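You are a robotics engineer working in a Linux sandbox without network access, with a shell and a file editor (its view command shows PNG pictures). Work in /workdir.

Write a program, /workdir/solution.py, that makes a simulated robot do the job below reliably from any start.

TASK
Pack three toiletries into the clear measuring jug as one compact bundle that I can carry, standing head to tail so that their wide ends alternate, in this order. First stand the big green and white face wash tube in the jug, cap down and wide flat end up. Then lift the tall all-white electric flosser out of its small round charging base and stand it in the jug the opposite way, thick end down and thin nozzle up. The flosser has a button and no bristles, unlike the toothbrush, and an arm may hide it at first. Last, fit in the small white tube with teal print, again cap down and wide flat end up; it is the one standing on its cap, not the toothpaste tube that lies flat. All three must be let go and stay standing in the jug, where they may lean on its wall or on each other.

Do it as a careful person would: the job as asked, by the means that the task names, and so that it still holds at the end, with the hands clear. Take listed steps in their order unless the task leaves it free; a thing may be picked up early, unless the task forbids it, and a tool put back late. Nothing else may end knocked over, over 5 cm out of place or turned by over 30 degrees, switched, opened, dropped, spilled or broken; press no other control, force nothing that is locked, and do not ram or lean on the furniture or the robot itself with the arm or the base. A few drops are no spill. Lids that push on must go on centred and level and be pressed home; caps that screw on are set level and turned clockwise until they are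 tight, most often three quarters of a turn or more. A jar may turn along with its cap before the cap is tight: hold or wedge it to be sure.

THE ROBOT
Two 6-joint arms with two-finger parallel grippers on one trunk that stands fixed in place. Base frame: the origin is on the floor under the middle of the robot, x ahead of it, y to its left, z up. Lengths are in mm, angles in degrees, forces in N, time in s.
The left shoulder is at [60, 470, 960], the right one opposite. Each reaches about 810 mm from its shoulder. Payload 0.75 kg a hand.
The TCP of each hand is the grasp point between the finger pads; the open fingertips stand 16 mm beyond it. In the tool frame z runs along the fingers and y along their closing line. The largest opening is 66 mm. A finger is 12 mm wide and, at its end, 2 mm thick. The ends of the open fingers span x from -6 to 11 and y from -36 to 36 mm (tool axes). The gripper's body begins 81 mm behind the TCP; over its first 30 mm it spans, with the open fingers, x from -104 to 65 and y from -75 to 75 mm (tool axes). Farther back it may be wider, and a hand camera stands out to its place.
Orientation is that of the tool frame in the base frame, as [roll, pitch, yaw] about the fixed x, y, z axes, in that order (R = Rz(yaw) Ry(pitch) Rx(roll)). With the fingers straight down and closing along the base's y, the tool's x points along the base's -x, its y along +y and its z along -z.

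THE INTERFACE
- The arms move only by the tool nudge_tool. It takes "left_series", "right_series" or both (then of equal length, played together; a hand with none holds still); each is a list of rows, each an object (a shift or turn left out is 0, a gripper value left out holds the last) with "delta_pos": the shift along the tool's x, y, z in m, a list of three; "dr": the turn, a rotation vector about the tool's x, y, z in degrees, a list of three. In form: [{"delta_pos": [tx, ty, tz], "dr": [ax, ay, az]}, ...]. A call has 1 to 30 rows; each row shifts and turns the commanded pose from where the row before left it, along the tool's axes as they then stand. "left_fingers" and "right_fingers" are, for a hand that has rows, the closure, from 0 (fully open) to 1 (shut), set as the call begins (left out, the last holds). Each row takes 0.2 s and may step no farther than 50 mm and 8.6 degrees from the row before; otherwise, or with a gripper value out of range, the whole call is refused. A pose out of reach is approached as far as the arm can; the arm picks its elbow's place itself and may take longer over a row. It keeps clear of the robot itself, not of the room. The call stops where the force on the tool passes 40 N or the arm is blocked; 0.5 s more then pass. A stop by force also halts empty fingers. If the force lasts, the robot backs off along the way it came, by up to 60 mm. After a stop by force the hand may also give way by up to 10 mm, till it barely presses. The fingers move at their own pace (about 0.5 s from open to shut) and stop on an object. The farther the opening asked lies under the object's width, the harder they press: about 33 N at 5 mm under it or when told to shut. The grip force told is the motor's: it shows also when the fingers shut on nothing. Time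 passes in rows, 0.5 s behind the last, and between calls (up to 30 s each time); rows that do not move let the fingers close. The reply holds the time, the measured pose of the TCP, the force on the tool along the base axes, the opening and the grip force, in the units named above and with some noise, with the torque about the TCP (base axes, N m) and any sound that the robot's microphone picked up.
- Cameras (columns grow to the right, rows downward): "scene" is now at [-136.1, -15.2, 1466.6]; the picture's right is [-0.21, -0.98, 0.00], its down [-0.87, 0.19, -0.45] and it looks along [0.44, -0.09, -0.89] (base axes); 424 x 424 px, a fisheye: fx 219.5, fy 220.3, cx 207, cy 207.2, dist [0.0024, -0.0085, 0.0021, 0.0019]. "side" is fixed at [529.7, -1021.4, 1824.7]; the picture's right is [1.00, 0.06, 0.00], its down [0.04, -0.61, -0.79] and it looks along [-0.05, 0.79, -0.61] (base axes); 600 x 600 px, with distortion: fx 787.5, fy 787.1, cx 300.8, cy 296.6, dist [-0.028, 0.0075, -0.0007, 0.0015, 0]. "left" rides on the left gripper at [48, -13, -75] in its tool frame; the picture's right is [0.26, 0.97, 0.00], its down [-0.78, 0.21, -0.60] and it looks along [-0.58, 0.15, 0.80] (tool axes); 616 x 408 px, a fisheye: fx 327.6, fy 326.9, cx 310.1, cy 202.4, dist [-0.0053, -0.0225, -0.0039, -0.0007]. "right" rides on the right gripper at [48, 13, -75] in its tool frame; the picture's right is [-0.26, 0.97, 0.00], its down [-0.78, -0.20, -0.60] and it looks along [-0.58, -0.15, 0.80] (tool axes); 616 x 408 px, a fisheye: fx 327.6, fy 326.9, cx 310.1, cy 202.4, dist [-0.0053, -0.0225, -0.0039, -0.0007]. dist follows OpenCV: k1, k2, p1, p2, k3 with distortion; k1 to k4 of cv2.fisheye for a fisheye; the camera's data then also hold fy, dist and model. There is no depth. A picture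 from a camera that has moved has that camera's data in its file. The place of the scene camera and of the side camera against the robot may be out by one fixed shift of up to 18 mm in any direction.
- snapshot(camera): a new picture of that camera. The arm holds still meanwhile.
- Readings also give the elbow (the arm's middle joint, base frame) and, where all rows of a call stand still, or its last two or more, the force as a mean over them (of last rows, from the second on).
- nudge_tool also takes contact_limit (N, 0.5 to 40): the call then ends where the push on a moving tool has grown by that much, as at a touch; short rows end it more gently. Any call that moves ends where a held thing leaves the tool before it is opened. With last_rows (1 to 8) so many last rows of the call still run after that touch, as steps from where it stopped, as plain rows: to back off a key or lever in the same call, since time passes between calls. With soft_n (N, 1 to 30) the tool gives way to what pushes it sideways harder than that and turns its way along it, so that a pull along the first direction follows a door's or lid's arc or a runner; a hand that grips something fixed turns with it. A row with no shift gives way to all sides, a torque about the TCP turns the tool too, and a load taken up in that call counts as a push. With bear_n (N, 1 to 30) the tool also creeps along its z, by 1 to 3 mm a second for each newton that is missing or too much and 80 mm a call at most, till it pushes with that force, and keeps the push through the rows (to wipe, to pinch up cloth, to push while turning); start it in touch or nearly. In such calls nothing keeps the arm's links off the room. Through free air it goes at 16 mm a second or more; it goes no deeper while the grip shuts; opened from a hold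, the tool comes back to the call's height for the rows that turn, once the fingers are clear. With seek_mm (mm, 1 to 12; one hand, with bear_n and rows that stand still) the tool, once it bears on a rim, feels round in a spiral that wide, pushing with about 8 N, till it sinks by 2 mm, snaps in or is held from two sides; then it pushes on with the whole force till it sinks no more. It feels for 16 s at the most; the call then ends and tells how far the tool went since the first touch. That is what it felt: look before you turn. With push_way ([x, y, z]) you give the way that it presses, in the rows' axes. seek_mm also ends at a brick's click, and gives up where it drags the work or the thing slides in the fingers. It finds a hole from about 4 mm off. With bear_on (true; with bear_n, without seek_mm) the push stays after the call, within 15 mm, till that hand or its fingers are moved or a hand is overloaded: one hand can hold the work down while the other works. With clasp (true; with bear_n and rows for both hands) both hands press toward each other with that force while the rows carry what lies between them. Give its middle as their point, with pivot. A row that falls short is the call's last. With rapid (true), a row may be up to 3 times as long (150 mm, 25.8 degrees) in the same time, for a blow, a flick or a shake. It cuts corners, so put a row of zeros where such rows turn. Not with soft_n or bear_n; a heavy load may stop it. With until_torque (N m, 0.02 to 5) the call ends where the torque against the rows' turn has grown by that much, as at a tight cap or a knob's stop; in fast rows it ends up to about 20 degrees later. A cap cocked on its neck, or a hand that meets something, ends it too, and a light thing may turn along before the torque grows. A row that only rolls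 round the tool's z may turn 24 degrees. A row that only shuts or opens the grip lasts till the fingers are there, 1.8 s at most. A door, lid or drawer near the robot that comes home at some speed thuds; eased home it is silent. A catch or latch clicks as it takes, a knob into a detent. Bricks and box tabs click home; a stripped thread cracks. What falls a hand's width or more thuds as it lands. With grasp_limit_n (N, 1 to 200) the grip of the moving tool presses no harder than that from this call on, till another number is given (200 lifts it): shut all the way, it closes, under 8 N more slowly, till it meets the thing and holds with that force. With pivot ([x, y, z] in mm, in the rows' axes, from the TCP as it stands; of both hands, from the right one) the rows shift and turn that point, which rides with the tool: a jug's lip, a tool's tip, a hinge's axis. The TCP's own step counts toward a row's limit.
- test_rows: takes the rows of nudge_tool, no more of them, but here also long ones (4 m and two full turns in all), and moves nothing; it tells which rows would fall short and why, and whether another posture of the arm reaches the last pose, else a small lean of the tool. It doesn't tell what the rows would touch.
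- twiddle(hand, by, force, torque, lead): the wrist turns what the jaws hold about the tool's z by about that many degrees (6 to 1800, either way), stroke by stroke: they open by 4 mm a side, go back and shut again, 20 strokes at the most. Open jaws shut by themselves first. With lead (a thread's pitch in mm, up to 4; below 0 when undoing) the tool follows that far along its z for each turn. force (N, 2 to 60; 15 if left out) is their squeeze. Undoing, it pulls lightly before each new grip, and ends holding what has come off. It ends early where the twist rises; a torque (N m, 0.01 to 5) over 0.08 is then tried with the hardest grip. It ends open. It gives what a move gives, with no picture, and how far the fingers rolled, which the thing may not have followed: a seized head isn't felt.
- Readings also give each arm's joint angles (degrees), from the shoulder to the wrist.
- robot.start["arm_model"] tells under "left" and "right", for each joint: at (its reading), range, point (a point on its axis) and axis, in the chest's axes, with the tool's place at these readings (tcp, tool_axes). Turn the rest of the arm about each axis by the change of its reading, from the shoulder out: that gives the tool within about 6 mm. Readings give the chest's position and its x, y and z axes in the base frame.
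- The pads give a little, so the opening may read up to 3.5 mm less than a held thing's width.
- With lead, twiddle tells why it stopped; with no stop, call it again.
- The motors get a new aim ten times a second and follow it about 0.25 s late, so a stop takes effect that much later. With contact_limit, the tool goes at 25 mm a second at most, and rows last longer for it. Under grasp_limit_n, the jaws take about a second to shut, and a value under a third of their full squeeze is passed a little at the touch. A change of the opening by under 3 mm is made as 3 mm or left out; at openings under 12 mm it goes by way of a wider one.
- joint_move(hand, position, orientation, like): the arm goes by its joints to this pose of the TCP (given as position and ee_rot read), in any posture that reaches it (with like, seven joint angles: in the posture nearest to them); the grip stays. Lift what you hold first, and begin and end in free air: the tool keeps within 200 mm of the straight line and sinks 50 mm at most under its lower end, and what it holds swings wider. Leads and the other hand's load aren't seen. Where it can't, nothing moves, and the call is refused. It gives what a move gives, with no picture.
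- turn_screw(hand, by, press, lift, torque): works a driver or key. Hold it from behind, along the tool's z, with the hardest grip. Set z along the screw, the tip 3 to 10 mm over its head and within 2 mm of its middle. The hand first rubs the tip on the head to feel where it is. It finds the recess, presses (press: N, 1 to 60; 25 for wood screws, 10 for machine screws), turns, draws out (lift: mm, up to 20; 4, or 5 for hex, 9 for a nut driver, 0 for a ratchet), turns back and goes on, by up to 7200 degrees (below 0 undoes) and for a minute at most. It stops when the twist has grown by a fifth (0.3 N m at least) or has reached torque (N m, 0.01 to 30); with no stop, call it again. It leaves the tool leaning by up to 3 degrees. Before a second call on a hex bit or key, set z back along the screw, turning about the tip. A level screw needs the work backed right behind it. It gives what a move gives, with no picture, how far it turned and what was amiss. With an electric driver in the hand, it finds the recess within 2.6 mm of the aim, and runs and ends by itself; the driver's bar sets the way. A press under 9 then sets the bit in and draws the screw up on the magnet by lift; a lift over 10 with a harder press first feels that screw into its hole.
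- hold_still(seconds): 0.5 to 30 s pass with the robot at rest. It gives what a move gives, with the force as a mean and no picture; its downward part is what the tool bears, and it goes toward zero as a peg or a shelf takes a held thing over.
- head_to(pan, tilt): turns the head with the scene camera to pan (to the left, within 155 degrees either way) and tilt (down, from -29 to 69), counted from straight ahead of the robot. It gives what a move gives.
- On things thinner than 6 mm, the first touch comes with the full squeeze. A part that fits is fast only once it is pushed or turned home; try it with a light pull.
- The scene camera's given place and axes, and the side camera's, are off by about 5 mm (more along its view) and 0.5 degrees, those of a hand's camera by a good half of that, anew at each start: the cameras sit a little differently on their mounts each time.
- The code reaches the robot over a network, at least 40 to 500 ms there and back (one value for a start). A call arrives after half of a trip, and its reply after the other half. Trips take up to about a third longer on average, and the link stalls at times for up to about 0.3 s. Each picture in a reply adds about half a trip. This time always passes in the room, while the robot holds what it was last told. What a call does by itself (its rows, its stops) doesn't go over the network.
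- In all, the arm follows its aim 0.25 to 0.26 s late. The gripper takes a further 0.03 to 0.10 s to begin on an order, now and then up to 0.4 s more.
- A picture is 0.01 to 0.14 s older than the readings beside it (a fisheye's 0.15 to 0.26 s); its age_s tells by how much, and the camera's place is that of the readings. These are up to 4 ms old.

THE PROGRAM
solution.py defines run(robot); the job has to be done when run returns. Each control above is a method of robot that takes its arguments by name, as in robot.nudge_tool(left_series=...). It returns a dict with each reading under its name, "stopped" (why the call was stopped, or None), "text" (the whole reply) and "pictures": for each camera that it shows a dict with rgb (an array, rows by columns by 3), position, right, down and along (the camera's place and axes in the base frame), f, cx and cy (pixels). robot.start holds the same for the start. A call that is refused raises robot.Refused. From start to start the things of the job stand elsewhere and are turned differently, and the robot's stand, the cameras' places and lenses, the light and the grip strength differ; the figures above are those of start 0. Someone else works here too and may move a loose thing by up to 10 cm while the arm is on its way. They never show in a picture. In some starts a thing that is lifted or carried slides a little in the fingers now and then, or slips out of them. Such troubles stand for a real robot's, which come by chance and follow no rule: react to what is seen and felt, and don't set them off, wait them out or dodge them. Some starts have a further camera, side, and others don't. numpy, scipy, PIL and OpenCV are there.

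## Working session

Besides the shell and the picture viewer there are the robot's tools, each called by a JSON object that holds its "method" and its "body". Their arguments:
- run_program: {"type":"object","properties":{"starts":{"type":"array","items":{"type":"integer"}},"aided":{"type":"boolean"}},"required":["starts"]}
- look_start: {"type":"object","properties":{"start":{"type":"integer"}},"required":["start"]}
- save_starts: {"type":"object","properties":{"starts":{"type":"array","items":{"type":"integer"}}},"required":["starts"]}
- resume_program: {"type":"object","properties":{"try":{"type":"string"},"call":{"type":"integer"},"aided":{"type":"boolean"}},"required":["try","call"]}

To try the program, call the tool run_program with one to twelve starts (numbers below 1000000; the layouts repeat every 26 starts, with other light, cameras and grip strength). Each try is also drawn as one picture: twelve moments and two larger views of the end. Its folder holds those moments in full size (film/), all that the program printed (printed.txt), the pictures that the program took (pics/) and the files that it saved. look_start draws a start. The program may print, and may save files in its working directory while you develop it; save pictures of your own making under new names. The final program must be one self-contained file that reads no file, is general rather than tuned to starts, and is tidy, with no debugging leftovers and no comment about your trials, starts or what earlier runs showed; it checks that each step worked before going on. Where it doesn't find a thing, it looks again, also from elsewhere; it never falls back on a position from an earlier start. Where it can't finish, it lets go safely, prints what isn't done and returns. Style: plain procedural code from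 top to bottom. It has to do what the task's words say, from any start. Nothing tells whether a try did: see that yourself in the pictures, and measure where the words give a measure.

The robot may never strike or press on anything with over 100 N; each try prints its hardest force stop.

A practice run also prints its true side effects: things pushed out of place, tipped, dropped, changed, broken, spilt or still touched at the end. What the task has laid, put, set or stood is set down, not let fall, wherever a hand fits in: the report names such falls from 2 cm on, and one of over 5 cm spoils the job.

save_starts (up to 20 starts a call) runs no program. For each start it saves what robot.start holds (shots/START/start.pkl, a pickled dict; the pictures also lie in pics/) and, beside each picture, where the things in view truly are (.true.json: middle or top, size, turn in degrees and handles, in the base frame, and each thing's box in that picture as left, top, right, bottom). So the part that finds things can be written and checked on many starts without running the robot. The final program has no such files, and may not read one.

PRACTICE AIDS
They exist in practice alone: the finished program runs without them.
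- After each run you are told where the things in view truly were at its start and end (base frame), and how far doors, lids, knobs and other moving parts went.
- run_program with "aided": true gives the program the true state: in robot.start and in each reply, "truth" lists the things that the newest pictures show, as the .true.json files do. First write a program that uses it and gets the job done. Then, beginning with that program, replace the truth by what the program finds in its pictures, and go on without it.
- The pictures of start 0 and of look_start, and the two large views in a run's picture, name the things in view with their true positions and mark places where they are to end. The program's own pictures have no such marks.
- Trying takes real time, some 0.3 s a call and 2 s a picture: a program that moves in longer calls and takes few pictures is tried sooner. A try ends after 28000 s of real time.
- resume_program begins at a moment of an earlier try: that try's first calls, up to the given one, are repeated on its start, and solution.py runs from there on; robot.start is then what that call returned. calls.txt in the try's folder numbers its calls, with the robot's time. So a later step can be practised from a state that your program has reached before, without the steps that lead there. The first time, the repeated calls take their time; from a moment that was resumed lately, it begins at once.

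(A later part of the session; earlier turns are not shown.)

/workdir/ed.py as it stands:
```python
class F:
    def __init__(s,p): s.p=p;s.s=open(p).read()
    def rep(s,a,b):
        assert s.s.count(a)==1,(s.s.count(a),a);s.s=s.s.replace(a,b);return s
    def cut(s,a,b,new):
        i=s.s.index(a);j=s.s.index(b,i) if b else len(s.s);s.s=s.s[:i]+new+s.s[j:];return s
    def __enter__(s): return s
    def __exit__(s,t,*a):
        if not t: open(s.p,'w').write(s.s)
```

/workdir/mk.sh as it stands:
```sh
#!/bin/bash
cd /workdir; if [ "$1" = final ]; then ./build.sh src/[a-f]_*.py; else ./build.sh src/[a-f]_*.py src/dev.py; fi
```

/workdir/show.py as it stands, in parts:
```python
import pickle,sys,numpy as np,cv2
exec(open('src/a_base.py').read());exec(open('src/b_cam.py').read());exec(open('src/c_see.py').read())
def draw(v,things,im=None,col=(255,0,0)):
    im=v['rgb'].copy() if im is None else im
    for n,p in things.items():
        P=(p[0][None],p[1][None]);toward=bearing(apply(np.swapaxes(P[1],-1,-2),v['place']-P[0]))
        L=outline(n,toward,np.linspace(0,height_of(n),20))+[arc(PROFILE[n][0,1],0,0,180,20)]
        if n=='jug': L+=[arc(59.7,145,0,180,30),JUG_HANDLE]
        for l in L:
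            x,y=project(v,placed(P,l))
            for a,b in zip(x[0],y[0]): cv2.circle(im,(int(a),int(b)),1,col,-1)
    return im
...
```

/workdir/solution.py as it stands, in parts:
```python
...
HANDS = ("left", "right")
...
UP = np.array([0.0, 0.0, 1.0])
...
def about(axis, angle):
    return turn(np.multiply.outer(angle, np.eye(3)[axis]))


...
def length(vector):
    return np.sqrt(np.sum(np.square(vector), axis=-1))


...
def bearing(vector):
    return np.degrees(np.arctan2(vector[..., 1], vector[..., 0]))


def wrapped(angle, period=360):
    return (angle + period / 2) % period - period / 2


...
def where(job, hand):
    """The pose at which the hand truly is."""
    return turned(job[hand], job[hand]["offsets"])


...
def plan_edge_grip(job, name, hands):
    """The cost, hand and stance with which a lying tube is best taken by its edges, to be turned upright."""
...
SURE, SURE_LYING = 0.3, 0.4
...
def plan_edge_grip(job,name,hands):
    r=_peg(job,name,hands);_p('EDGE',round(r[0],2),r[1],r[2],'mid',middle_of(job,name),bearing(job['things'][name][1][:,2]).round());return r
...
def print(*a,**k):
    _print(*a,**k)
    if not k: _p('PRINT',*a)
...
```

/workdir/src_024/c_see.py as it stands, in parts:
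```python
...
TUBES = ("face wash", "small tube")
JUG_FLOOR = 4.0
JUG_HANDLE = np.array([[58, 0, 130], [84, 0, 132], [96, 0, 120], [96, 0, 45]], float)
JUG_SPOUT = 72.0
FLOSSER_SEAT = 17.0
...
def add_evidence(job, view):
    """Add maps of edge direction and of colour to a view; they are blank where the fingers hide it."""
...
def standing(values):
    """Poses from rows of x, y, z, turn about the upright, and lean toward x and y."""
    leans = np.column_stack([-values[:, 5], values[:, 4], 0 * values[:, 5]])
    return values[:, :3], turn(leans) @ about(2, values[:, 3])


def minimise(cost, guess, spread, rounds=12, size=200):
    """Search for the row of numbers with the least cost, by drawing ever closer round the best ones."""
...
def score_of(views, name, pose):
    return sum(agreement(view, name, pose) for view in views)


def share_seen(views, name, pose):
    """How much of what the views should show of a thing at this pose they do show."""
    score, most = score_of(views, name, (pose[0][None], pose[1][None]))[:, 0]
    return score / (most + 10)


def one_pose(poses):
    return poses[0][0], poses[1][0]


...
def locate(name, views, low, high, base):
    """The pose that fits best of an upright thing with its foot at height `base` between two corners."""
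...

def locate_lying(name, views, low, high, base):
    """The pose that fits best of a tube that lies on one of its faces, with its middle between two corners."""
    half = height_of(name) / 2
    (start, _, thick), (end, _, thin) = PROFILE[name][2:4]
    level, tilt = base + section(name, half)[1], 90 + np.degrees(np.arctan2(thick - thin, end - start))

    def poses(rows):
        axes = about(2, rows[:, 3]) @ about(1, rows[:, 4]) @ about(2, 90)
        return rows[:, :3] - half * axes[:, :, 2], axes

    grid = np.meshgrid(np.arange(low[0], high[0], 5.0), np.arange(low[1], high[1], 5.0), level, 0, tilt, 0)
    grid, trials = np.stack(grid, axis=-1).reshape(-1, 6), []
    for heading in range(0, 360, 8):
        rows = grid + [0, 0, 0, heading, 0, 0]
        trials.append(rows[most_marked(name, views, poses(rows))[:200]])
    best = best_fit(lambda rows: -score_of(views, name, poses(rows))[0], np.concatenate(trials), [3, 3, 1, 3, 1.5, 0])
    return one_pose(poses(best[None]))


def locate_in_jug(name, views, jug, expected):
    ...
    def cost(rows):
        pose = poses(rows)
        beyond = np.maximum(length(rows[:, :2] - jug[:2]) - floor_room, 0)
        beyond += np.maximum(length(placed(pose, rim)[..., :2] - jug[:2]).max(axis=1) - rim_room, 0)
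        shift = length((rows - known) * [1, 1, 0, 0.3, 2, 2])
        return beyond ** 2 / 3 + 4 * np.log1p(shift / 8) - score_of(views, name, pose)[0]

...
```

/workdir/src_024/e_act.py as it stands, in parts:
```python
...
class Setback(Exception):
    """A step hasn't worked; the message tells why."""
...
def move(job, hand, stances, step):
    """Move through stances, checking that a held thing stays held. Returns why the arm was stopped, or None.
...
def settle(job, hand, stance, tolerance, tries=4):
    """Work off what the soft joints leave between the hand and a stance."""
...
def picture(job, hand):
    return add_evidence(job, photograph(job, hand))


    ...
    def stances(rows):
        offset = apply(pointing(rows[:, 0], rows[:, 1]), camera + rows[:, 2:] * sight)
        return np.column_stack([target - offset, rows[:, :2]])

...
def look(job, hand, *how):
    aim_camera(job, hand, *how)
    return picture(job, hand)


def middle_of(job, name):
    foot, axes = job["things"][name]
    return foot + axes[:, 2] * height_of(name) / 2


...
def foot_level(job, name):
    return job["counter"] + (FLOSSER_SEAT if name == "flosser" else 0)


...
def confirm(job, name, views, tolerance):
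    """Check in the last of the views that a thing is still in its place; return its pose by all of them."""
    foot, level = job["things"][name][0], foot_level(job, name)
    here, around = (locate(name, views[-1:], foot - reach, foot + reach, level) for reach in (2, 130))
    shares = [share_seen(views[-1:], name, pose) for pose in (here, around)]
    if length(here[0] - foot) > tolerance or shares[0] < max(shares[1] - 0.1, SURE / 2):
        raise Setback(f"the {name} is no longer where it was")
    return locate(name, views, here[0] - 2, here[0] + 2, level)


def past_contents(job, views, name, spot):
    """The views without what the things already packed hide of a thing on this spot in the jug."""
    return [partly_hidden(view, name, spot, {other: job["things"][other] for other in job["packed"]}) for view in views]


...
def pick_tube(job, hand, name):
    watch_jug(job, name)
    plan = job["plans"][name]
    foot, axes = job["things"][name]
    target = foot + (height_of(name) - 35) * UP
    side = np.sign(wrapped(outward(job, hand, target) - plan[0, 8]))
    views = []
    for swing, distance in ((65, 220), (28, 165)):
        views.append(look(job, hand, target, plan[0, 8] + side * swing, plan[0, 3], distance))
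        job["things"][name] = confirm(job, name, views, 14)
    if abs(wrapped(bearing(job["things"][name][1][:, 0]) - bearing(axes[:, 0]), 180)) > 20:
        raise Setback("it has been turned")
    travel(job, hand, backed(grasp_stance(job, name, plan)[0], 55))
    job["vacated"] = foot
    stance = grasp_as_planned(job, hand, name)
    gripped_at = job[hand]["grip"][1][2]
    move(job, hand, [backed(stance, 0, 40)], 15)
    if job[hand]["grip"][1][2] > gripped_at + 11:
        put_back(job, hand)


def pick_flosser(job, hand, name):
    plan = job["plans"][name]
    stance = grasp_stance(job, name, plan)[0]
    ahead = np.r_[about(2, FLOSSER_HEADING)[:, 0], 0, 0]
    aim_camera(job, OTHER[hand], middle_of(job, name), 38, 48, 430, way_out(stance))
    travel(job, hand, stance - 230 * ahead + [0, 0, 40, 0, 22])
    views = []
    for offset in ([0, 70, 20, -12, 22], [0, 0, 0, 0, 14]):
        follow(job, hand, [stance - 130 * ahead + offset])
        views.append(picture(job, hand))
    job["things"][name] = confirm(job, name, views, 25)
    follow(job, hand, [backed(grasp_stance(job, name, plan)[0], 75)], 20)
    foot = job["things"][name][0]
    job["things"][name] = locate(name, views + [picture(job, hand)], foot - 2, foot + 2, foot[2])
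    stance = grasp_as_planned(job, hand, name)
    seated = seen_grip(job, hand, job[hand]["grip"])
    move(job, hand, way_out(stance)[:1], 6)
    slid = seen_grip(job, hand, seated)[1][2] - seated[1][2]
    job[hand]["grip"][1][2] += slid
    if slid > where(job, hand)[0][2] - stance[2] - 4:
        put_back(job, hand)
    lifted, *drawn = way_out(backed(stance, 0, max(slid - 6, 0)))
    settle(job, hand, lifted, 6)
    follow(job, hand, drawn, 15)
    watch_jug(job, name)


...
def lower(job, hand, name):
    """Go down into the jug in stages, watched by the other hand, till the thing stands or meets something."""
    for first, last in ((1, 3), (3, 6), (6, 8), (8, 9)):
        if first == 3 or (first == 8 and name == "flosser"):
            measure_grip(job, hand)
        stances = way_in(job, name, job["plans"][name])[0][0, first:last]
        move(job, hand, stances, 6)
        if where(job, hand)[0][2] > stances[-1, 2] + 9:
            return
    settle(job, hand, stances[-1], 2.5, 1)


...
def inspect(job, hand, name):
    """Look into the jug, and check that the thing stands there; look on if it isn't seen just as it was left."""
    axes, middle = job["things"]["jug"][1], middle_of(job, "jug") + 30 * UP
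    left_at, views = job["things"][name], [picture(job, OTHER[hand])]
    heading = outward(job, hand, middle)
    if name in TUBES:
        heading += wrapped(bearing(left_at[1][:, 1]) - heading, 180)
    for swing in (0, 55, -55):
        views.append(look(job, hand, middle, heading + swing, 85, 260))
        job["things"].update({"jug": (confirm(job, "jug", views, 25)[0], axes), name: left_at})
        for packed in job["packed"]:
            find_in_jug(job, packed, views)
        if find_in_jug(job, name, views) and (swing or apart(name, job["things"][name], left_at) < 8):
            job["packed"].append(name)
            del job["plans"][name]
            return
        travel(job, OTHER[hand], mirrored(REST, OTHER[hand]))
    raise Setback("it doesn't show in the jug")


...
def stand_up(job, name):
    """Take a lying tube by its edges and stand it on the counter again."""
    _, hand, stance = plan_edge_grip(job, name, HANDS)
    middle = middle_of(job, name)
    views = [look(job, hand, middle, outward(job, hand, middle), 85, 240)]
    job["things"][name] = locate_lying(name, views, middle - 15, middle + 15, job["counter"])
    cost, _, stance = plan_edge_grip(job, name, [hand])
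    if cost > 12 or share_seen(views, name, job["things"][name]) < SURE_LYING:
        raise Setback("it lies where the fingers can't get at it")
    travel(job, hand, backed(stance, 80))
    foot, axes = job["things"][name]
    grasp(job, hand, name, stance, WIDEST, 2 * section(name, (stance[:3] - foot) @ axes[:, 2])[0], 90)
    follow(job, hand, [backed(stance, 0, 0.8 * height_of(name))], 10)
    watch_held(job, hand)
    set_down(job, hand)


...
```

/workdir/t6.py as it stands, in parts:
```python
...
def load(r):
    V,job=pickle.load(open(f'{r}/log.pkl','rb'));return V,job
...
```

```bash
cd /workdir && cat > /tmp/e1.py <<'EOF'
from ed import F
with F('src/c_see.py') as f:
    f.rep('''def locate_lying(name, views, low, high, base):''','''def doubt(rows, known):
    """A mild cost for rows of `standing` that differ from the known one; it decides where the views don't."""
    return 4 * np.log1p(length((rows - known) * [1, 1, 0, 0.3, 2, 2]) / 8)


def locate_again(name, views, pose):
    """The pose that fits best of an upright thing that is thought to be at the given one."""
    known, spread = np.r_[pose[0], bearing(pose[1][:, 0]), 0, 0], np.array([3, 3, 0, 12 * (name in TUBES), 0, 0])

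    def cost(rows):
        return doubt(rows, known) - score_of(views, name, standing(rows))[0]

    trials = known + np.random.default_rng(0).normal(size=(1500, 6)) * spread * 2
    return one_pose(standing(minimise(cost, np.r_[known[None], trials], spread / 2, 8, 120)[0][None]))


def locate_lying(name, views, low, high, base):''')
    f.rep('''        shift = length((rows - known) * [1, 1, 0, 0.3, 2, 2])
        return beyond ** 2 / 3 + 4 * np.log1p(shift / 8) - score_of(views, name, pose)[0]''','''        return beyond ** 2 / 3 + doubt(rows, known) - score_of(views, name, pose)[0]''')
EOF
PYTHONPATH=. python3 /tmp/e1.py && ./mk.sh && cat > t12.py <<'EOF'
# confirm variants offline: false alarms and detection of moves
import sys,pickle,glob,numpy as np
exec(open('solution.py').read().split('# ===== DEV ONLY')[0])
np.set_printoptions(precision=1,suppress=True,linewidth=200)
TN={'face wash':'face wash tube','small tube':'muscle gel tube','flosser':'power flosser','jug':'jug'}
rnd=np.random.default_rng(1)
def check(name,v,pose,tol,around):
    here=locate_again(name,[v],pose);s=share_seen([v],name,here)
    return here,s,not(length(here[0]-pose[0])>tol or s<max(around-0.1,SURE/2))
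for r in sorted(x for a in sys.argv[1:] for x in glob.glob(f'runs/{a}*')):
    V,job=pickle.load(open(f'{r}/log.pkl','rb'));o=[]
    i=0
    while i<len(V)-1:
        v,m=V[i];w=m['who']
        if w=='pick_tube/look' and V[i+1][1]['who']==w:
            P=V[i+1][1]['pose'][v['hand']][0];n=min(TUBES,key=lambda n:length(m['things'][n][0][:2]-P[:2])+1000*(length(m['things'][n][0][:2]-m['things']['jug'][0][:2])<60))
            vs=[add_evidence(job,dict(x)) for x,_ in V[i:i+2]];p=m['things'][n];t=m['truth'][TN[n]];L=p[0][2]
            res=[]
            for x in vs:
                ar=share_seen([x],n,locate(n,[x],p[0]-130,p[0]+130,L));h,s,ok=check(n,x,p,14,ar)
                miss=sum(check(n,x,(p[0]+d*about(2,rnd.uniform(0,360))[:,0],p[1]),14,ar)[2] for d in (20,25,30,40,60))
                res.append(f'{"ok" if ok else "ALARM"} {s:.2f}/{ar:.2f} d{length(h[0]-p[0]):.0f} m{miss}')
            new=locate_again(n,vs,p);old=locate(n,vs,p[0]-2,p[0]+2,L)
            ye=lambda q:round(wrapped(bearing(q[1][:,0])-t['yaw'],180))
            print(r[5:],n[:4],res,'new',(new[0]-p[0])[:2],ye(new),'old',(old[0]-p[0])[:2],ye(old),flush=True);i+=1
        i+=1
EOF
OMP_NUM_THREADS=1 timeout 550 python3 t12.py 022 023 024
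```

```text
022_start11 face ['ok 0.71/0.71 d1 m0', 'ok 0.70/0.70 d1 m0'] new [-0.8  0.1] 0 old [-1.1  0.2] 0
022_start11 smal ['ok 0.71/0.71 d1 m0', 'ok 0.57/0.57 d1 m0'] new [-0.1 -0.1] 1 old [-0.3 -0.4] 1
022_start12 face ['ok 0.63/0.64 d1 m0', 'ok 0.67/0.67 d1 m0'] new [0.1 0.5] 0 old [0.  0.6] 0
022_start12 smal ['ok 0.71/0.71 d3 m0', 'ok 0.68/0.67 d2 m0'] new [-0.2  2.1] 0 old [-0.1  2.2] 0
022_start13 face ['ok 0.72/0.72 d3 m0', 'ok 0.72/0.72 d3 m0'] new [-1.2  1.2] -1 old [-1.3  1.4] -1
022_start13 smal ['ok 0.69/0.69 d3 m0', 'ok 0.68/0.68 d3 m0'] new [1.4 1.7] -3 old [1.4 1.7] -3
022_start14 face ['ok 0.74/0.74 d2 m0', 'ok 0.67/0.68 d3 m0'] new [0.2 2.2] 0 old [0.4 2.2] 0
022_start14 smal ['ok 0.66/0.66 d1 m0', 'ok 0.65/0.66 d1 m0'] new [-0.5 -0.4] 1 old [-0.5 -0.5] 1
022_start15 face ['ok 0.70/0.70 d2 m0', 'ok 0.73/0.73 d3 m0'] new [-2.1 -0.5] 0 old [-2.1 -0.4] 0
022_start15 smal ['ok 0.67/0.67 d2 m0', 'ok 0.69/0.69 d4 m0'] new [-0.7 -0.8] 1 old [-0.8 -1. ] 1
022_start8 face ['ok 0.74/0.73 d1 m0', 'ok 0.69/0.69 d1 m0'] new [-0.2  0.7] 0 old [-0.   0.6] 1
022_start8 smal ['ok 0.71/0.71 d2 m0', 'ok 0.68/0.68 d1 m0'] new [-0.4 -0.8] 1 old [-0.5 -0.9] 1
023_start13 face ['ok 0.71/0.71 d2 m0', 'ok 0.72/0.72 d4 m0'] new [-0.3  0.7] -2 old [-0.4  0.9] -2
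023_start13 smal ['ok 0.70/0.70 d1 m0', 'ok 0.69/0.69 d1 m0'] new [-0.3 -0. ] 1 old [-0.2 -0. ] 0
023_start17 face ['ok 0.63/0.63 d3 m0', 'ok 0.70/0.70 d4 m0'] new [-0.6  0.1] 0 old [-0.6 -0. ] 0
023_start17 face ['ok 0.69/0.70 d3 m0', 'ok 0.70/0.70 d1 m0'] new [-0.3  0.1] 1 old [-0.3  0. ] 1
023_start17 smal ['ok 0.71/0.71 d2 m0', 'ok 0.66/0.66 d2 m0'] new [-1.5 -0.1] -1 old [-1.6  0. ] 0
023_start18 face ['ok 0.73/0.73 d1 m0', 'ok 0.70/0.70 d2 m0'] new [ 0.9 -0.5] 0 old [ 1.1 -0.6] 0
023_start18 smal ['ok 0.68/0.68 d2 m0', 'ok 0.69/0.69 d2 m0'] new [-1.9  0.5] 0 old [-1.9  0.6] 1
023_start20 face ['ok 0.70/0.70 d3 m0', 'ok 0.71/0.71 d5 m0'] new [-0.6 -0.9] -2 old [-1.  -3.1] 2
023_start20 smal ['ok 0.71/0.71 d1 m0', 'ok 0.69/0.69 d3 m0'] new [0.1 0. ] 0 old [ 0.  -0.1] 0
024_start1 face ['ok 0.71/0.70 d2 m0', 'ok 0.67/0.67 d1 m0'] new [ 0.9 -0.2] -1 old [ 1.  -0.4] -1
024_start1 smal ['ok 0.68/0.68 d1 m0', 'ok 0.72/0.72 d1 m0'] new [-0.4  0.1] 1 old [-0.4  0. ] 1
024_start21 face ['ok 0.74/0.75 d1 m0', 'ok 0.64/0.64 d0 m0'] new [-0.4  0.1] -1 old [-0.5 -0. ] -1
024_start21 smal ['ok 0.66/0.66 d1 m0', 'ok 0.73/0.73 d2 m0'] new [-0.2  1.3] 0 old [-0.3  1.4] 0
024_start23 face ['ok 0.69/0.69 d1 m0', 'ok 0.74/0.74 d3 m0'] new [-1.6 -0.3] 0 old [-1.6 -0.3] 0
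024_start23 smal ['ok 0.50/0.51 d1 m1', 'ok 0.58/0.59 d1 m1'] new [ 0.9 -0.2] 1 old [ 1.6 -0.6] 0
024_start23 smal ['ok 0.55/0.56 d1 m0', 'ok 0.61/0.61 d5 m1'] new [ 0.3 -0.8] -2 old [ 1.4 -1.2] -2
024_start23 smal ['ok 0.66/0.66 d1 m0', 'ok 0.68/0.68 d1 m0'] new [1.1 0.2] 1 old [1.1 0.3] 1
024_start24 face ['ok 0.76/0.76 d1 m0', 'ok 0.69/0.69 d0 m0'] new [0.2 0.4] 0 old [0.1 0.3] 0
024_start24 smal ['ok 0.71/0.71 d1 m0', 'ok 0.59/0.59 d1 m0'] new [-0.3  0.2] 0 old [-0.3  0.4] 0
024_start25 face ['ok 0.73/0.74 d0 m0', 'ok 0.70/0.70 d1 m0'] new [-0.5  0.1] 1 old [-0.7  0.1] 1
024_start25 smal ['ok 0.75/0.75 d1 m0', 'ok 0.48/0.48 d2 m0'] new [-0.7  1.4] 0 old [-0.6  1.4] 0
024_start3 face ['ok 0.73/0.73 d0 m0', 'ok 0.67/0.67 d1 m0'] new [ 0.3 -0.1] 1 old [ 0.2 -0.1] 1
024_start3 smal ['ok 0.71/0.72 d0 m1', 'ok 0.69/0.69 d1 m0'] new [ 0.1 -0.1] 1 old [ 0.1 -0.3] 2
024_start44 face ['ok 0.77/0.77 d1 m0', 'ok 0.70/0.70 d1 m0'] new [1.1 0.8] 0 old [0.9 0.8] 0
024_start44 smal ['ok 0.66/0.66 d2 m0', 'ok 0.67/0.68 d1 m0'] new [-0.7 -0.1] 1 old [-0.7 -0.2] 1
024_start6 face ['ok 0.62/0.62 d0 m0', 'ok 0.71/0.71 d2 m0'] new [-0.4 -0.4] 0 old [-0.5 -0.5] 0
024_start6 smal ['ok 0.68/0.68 d1 m0', 'ok 0.69/0.69 d1 m0'] new [-0.5 -0.5] 1 old [-0.5 -0.6] 1
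```

```bash
cd /workdir && cat > t13.py <<'EOF'
# confirm variants offline for flosser and jug
import sys,pickle,glob,numpy as np
exec(open('solution.py').read().split('# ===== DEV ONLY')[0])
np.set_printoptions(precision=1,suppress=True,linewidth=200)
rnd=np.random.default_rng(1)
def check(name,v,pose,tol,around):
    here=locate_again(name,[v],pose);s=share_seen([v],name,here)
    return here,s,not(length(here[0]-pose[0])>tol or s<max(around-0.1,SURE/2))
for r in sorted(x for a in sys.argv[1:] for x in glob.glob(f'runs/{a}*')):
    V,job=pickle.load(open(f'{r}/log.pkl','rb'));o=[];J=[];M=0
    for i,(v,m) in enumerate(V[:-2]):
        w=m['who']
        if w=='pick_flosser' and V[i+1][1]['who']==w and V[i-1][1]['who']!=w:
            n='flosser';vs=[add_evidence(job,dict(x)) for x,_ in V[i:i+2]];p=m['things'][n];L=p[0][2];x=vs[1]
            ar=share_seen([x],n,locate(n,[x],p[0]-130,p[0]+130,L));h,s,ok=check(n,x,p,25,ar)
            new=locate_again(n,vs,h);old=V[i+2][1]['things'][n]
            o.append(f'fl {"ok" if ok else "ALARM"} {s:.2f}/{ar:.2f} here{(h[0]-p[0])[:2]} new{(new[0]-p[0])[:2]} old{(old[0]-p[0])[:2]}')
        if w.endswith('watch_jug/look') or w=='put_in':
            n='jug';x=add_evidence(job,dict(v));p=m['things'][n];L=p[0][2]
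            ar=share_seen([x],n,locate(n,[x],p[0]-130,p[0]+130,L));h,s,ok=check(n,x,p,7,ar)
            M+=sum(check(n,x,(p[0]+d*about(2,rnd.uniform(0,360))[:,0],p[1]),7,ar)[2] for d in (12,20,40))
            J.append(f'{"" if ok else "ALARM"}{s-ar:.2f}/{length(h[0]-p[0]):.0f}')
    print(r[5:],*o,'| jug',*J,'missed',M,flush=True)
EOF
(OMP_NUM_THREADS=1 timeout 560 python3 t13.py 022 023 > /tmp/a.txt &  OMP_NUM_THREADS=1 timeout 560 python3 t13.py 024 > /tmp/b.txt; wait); cat /tmp/a.txt /tmp/b.txt
```

```text
022_start11 fl ok 0.51/0.51 here[0.3 0.3] new[0.2 0.3] old[0.1 0.3] | jug 0.00/0 0.00/1 -0.00/0 missed 0
022_start12 fl ok 0.61/0.61 here[-4.2  0.8] new[-1.   0.5] old[-0.9  0.4] fl ok 0.55/0.57 here[-0.  -0.1] new[-2.4  0.2] old[-3.1  0.3] fl ok 0.60/0.62 here[-0.2 -0.2] new[-0.  -0.1] old[ 0.3 -0.2] fl ok 0.57/0.57 here[-0.5  0.5] new[-1.   0.6] old[-1.1  0.6] | jug 0.00/0 0.00/0 0.01/1 0.03/1 0.03/1 0.00/1 missed 0
022_start13 fl ok 0.54/0.59 here[-1.7  0.8] new[-3.9  1.3] old[-4.1  1.4] fl ok 0.54/0.56 here[ 0.1 -0.1] new[-2.5  0.3] old[-2.6  0.4] fl ok 0.57/0.57 here[-0.1  0.1] new[-0.5  0.1] old[-0.8  0.3] | jug 0.01/0 0.02/2 0.02/1 0.02/2 -0.00/1 missed 0
022_start14 fl ok 0.51/0.56 here[-0.  0.] new[-5.   0.8] old[-5.3  0.9] | jug 0.07/1 0.06/0 -0.01/1 missed 0
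022_start15 fl ok 0.60/0.60 here[-0.   0.6] new[-0.7  0.6] old[-0.9  0.6] | jug -0.00/1 0.01/3 0.01/3 missed 0
022_start8 fl ok 0.63/0.63 here[-0.2  0.5] new[-0.2  0.5] old[0.  0.4] fl ok 0.65/0.65 here[0.1 0.3] new[0.3 0.2] old[1. 0.] | jug 0.00/0 -0.00/0 -0.00/1 0.01/1 missed 0
023_start13 fl ok 0.51/0.52 here[-0.3  0.5] new[-2.1  0.8] old[-2.4  1. ] | jug 0.03/0 0.03/0 0.01/1 missed 0
023_start17 fl ok 0.56/0.56 here[-7.   0.7] new[-5.6  0.7] old[-5.2  0.6] | jug 0.00/0 0.01/0 0.08/1 0.00/2 missed 0
023_start18 fl ok 0.64/0.65 here[-1.3  0.6] new[0.8 0.4] old[1.2 0.3] fl ok 0.59/0.58 here[-0.  -0.3] new[-1.3 -0. ] old[-2.   0.2] | jug 0.00/1 0.00/1 0.02/1 missed 0
023_start20 fl ok 0.50/0.50 here[1.2 0.6] new[0.2 0.6] old[-0.6  0.9] | jug 0.03/0 0.02/4 -0.01/1 missed 0
024_start1 fl ok 0.48/0.48 here[-5.3  2.9] new[-5.3  2.8] old[-5.7  2.9] | jug 0.00/1 0.03/0 0.00/1 0.00/1 0.01/0 0.01/1 missed 0
024_start21 fl ok 0.57/0.57 here[-0.1  0.9] new[-0.1  0.9] old[-0.2  0.9] | jug -0.00/2 -0.01/0 -0.03/0 -0.02/1 -0.00/0 0.04/0 missed 0
024_start23 fl ok 0.49/0.50 here[0.4 0.9] new[0.4 1. ] old[-0.   1.2] | jug -0.02/0 -0.01/1 0.01/1 0.02/1 0.00/2 -0.00/0 -0.00/0 -0.00/0 missed 0
024_start24 fl ok 0.64/0.64 here[-3.6 -0.6] new[-4.2 -0.5] old[-4.5 -0.4] | jug -0.00/1 0.05/2 0.05/2 0.03/2 -0.01/1 -0.00/0 missed 0
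024_start25 fl ok 0.59/0.61 here[ 0.2 -0.5] new[-4.3  0.2] old[-4.4  0.2] | jug 0.04/0 0.03/1 0.05/1 0.03/2 0.03/1 0.08/1 -0.00/0 0.00/1 missed 0
024_start3 fl ok 0.60/0.60 here[1.4 0.8] new[1.3 0.7] old[0.8 0.8] | jug 0.03/1 0.01/1 0.01/1 -0.01/0 0.03/1 0.05/0 missed 0
024_start44 fl ok 0.55/0.56 here[-0.4  0.7] new[-0.   0.8] old[0.  0.8] | jug 0.00/0 0.00/0 0.01/2 0.01/2 -0.02/1 -0.01/1 missed 0
024_start6 fl ok 0.55/0.56 here[0. 0.] new[0.1 0. ] old[ 0.8 -0.3] | jug 0.00/1 -0.00/1 -0.01/2 -0.02/2 0.05/0 0.05/0 missed 0
```

```bash
cd /workdir && cat > /tmp/e2.py <<'EOF'
from ed import F
with F('src/e_act.py') as f:
    f.cut('''    foot, level = job["things"][name][0], foot_level(job, name)
    here, around''','''def past_contents(''','''    known = job["things"][name]
    here = locate_again(name, views[-1:], known)
    around = locate(name, views[-1:], known[0] - 130, known[0] + 130, foot_level(job, name))
    shares = [share_seen(views[-1:], name, pose) for pose in (here, around)]
    if length(here[0] - known[0]) > tolerance or shares[0] < max(shares[1] - 0.1, SURE / 2):
        raise Setback(f"the {name} is no longer where it was")
    return locate_again(name, views, here)


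''')
    f.rep('''    for swing, distance in ((65, 220), (28, 165)):
        views.append(look(job, hand, target, plan[0, 8] + side * swing, plan[0, 3], distance))''','''    for swing, steeper, distance in ((65, 18, 220), (28, 0, 165)):
        views.append(look(job, hand, target, plan[0, 8] + side * swing, plan[0, 3] + steeper, distance))''')
    f.rep('''    foot = job["things"][name][0]
    job["things"][name] = locate(name, views + [picture(job, hand)], foot - 2, foot + 2, foot[2])
''','''    job["things"][name] = locate_again(name, views + [picture(job, hand)], job["things"][name])
''')
    f.rep('''        move(job, hand, stances, 6)
        if where(job, hand)[0][2] > stances[-1, 2] + 9:
            return
''','''        move(job, hand, stances, 6)
        settle(job, hand, stances[-1], 9, 1)
        if where(job, hand)[0][2] > stances[-1, 2] + 9:
            return
''')
    f.rep('''    axes, middle = job["things"]["jug"][1], middle_of(job, "jug") + 30 * UP
''','''    middle = middle_of(job, "jug") + 30 * UP
''')
    f.rep('''        job["things"].update({"jug": (confirm(job, "jug", views, 25)[0], axes), name: left_at})''','''        job["things"].update({"jug": confirm(job, "jug", views, 25), name: left_at})''')
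    f.rep('''    _, hand, stance = plan_edge_grip(job, name, HANDS)''','''    _, hand, _ = plan_edge_grip(job, name, HANDS)''')
with F('src/c_see.py') as f:
    f.rep('''JUG_HANDLE = np.array([[58, 0, 130], [84, 0, 132], [96, 0, 120], [96, 0, 45]], float)
''','')
with F('show.py') as f:
    f.rep('def draw(','JUG_HANDLE = np.array([[58, 0, 130], [84, 0, 132], [96, 0, 120], [96, 0, 45]], float)\ndef draw(')
EOF
cat ed.py; PYTHONPATH=. python3 /tmp/e2.py && grep -n "def confirm" -A 14 src/e_act.py; ./mk.sh; python3 -c "import ast;ast.parse(open('solution.py').read())"
```

```text
class F:
    def __init__(s,p): s.p=p;s.s=open(p).read()
    def rep(s,a,b):
        assert s.s.count(a)==1,(s.s.count(a),a);s.s=s.s.replace(a,b);return s
    def cut(s,a,b,new):
        i=s.s.index(a);j=s.s.index(b,i) if b else len(s.s);s.s=s.s[:i]+new+s.s[j:];return s
    def __enter__(s): return s
    def __exit__(s,t,*a):
        if not t: open(s.p,'w').write(s.s)
170:def confirm(job, name, views, tolerance):
171-    """Check in the last of the views that a thing is still in its place; return its pose by all of them."""
172-    known = job["things"][name]
173-    here = locate_again(name, views[-1:], known)
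174-    around = locate(name, views[-1:], known[0] - 130, known[0] + 130, foot_level(job, name))
175-    shares = [share_seen(views[-1:], name, pose) for pose in (here, around)]
176-    if length(here[0] - known[0]) > tolerance or shares[0] < max(shares[1] - 0.1, SURE / 2):
177-        raise Setback(f"the {name} is no longer where it was")
178-    return locate_again(name, views, here)
179-
180-
181-def past_contents(job, views, name, spot):
182-    """The views without what the things already packed hide of a thing on this spot in the jug."""
183-    return [partly_hidden(view, name, spot, {other: job["things"][other] for other in job["packed"]}) for view in views]
184-
```

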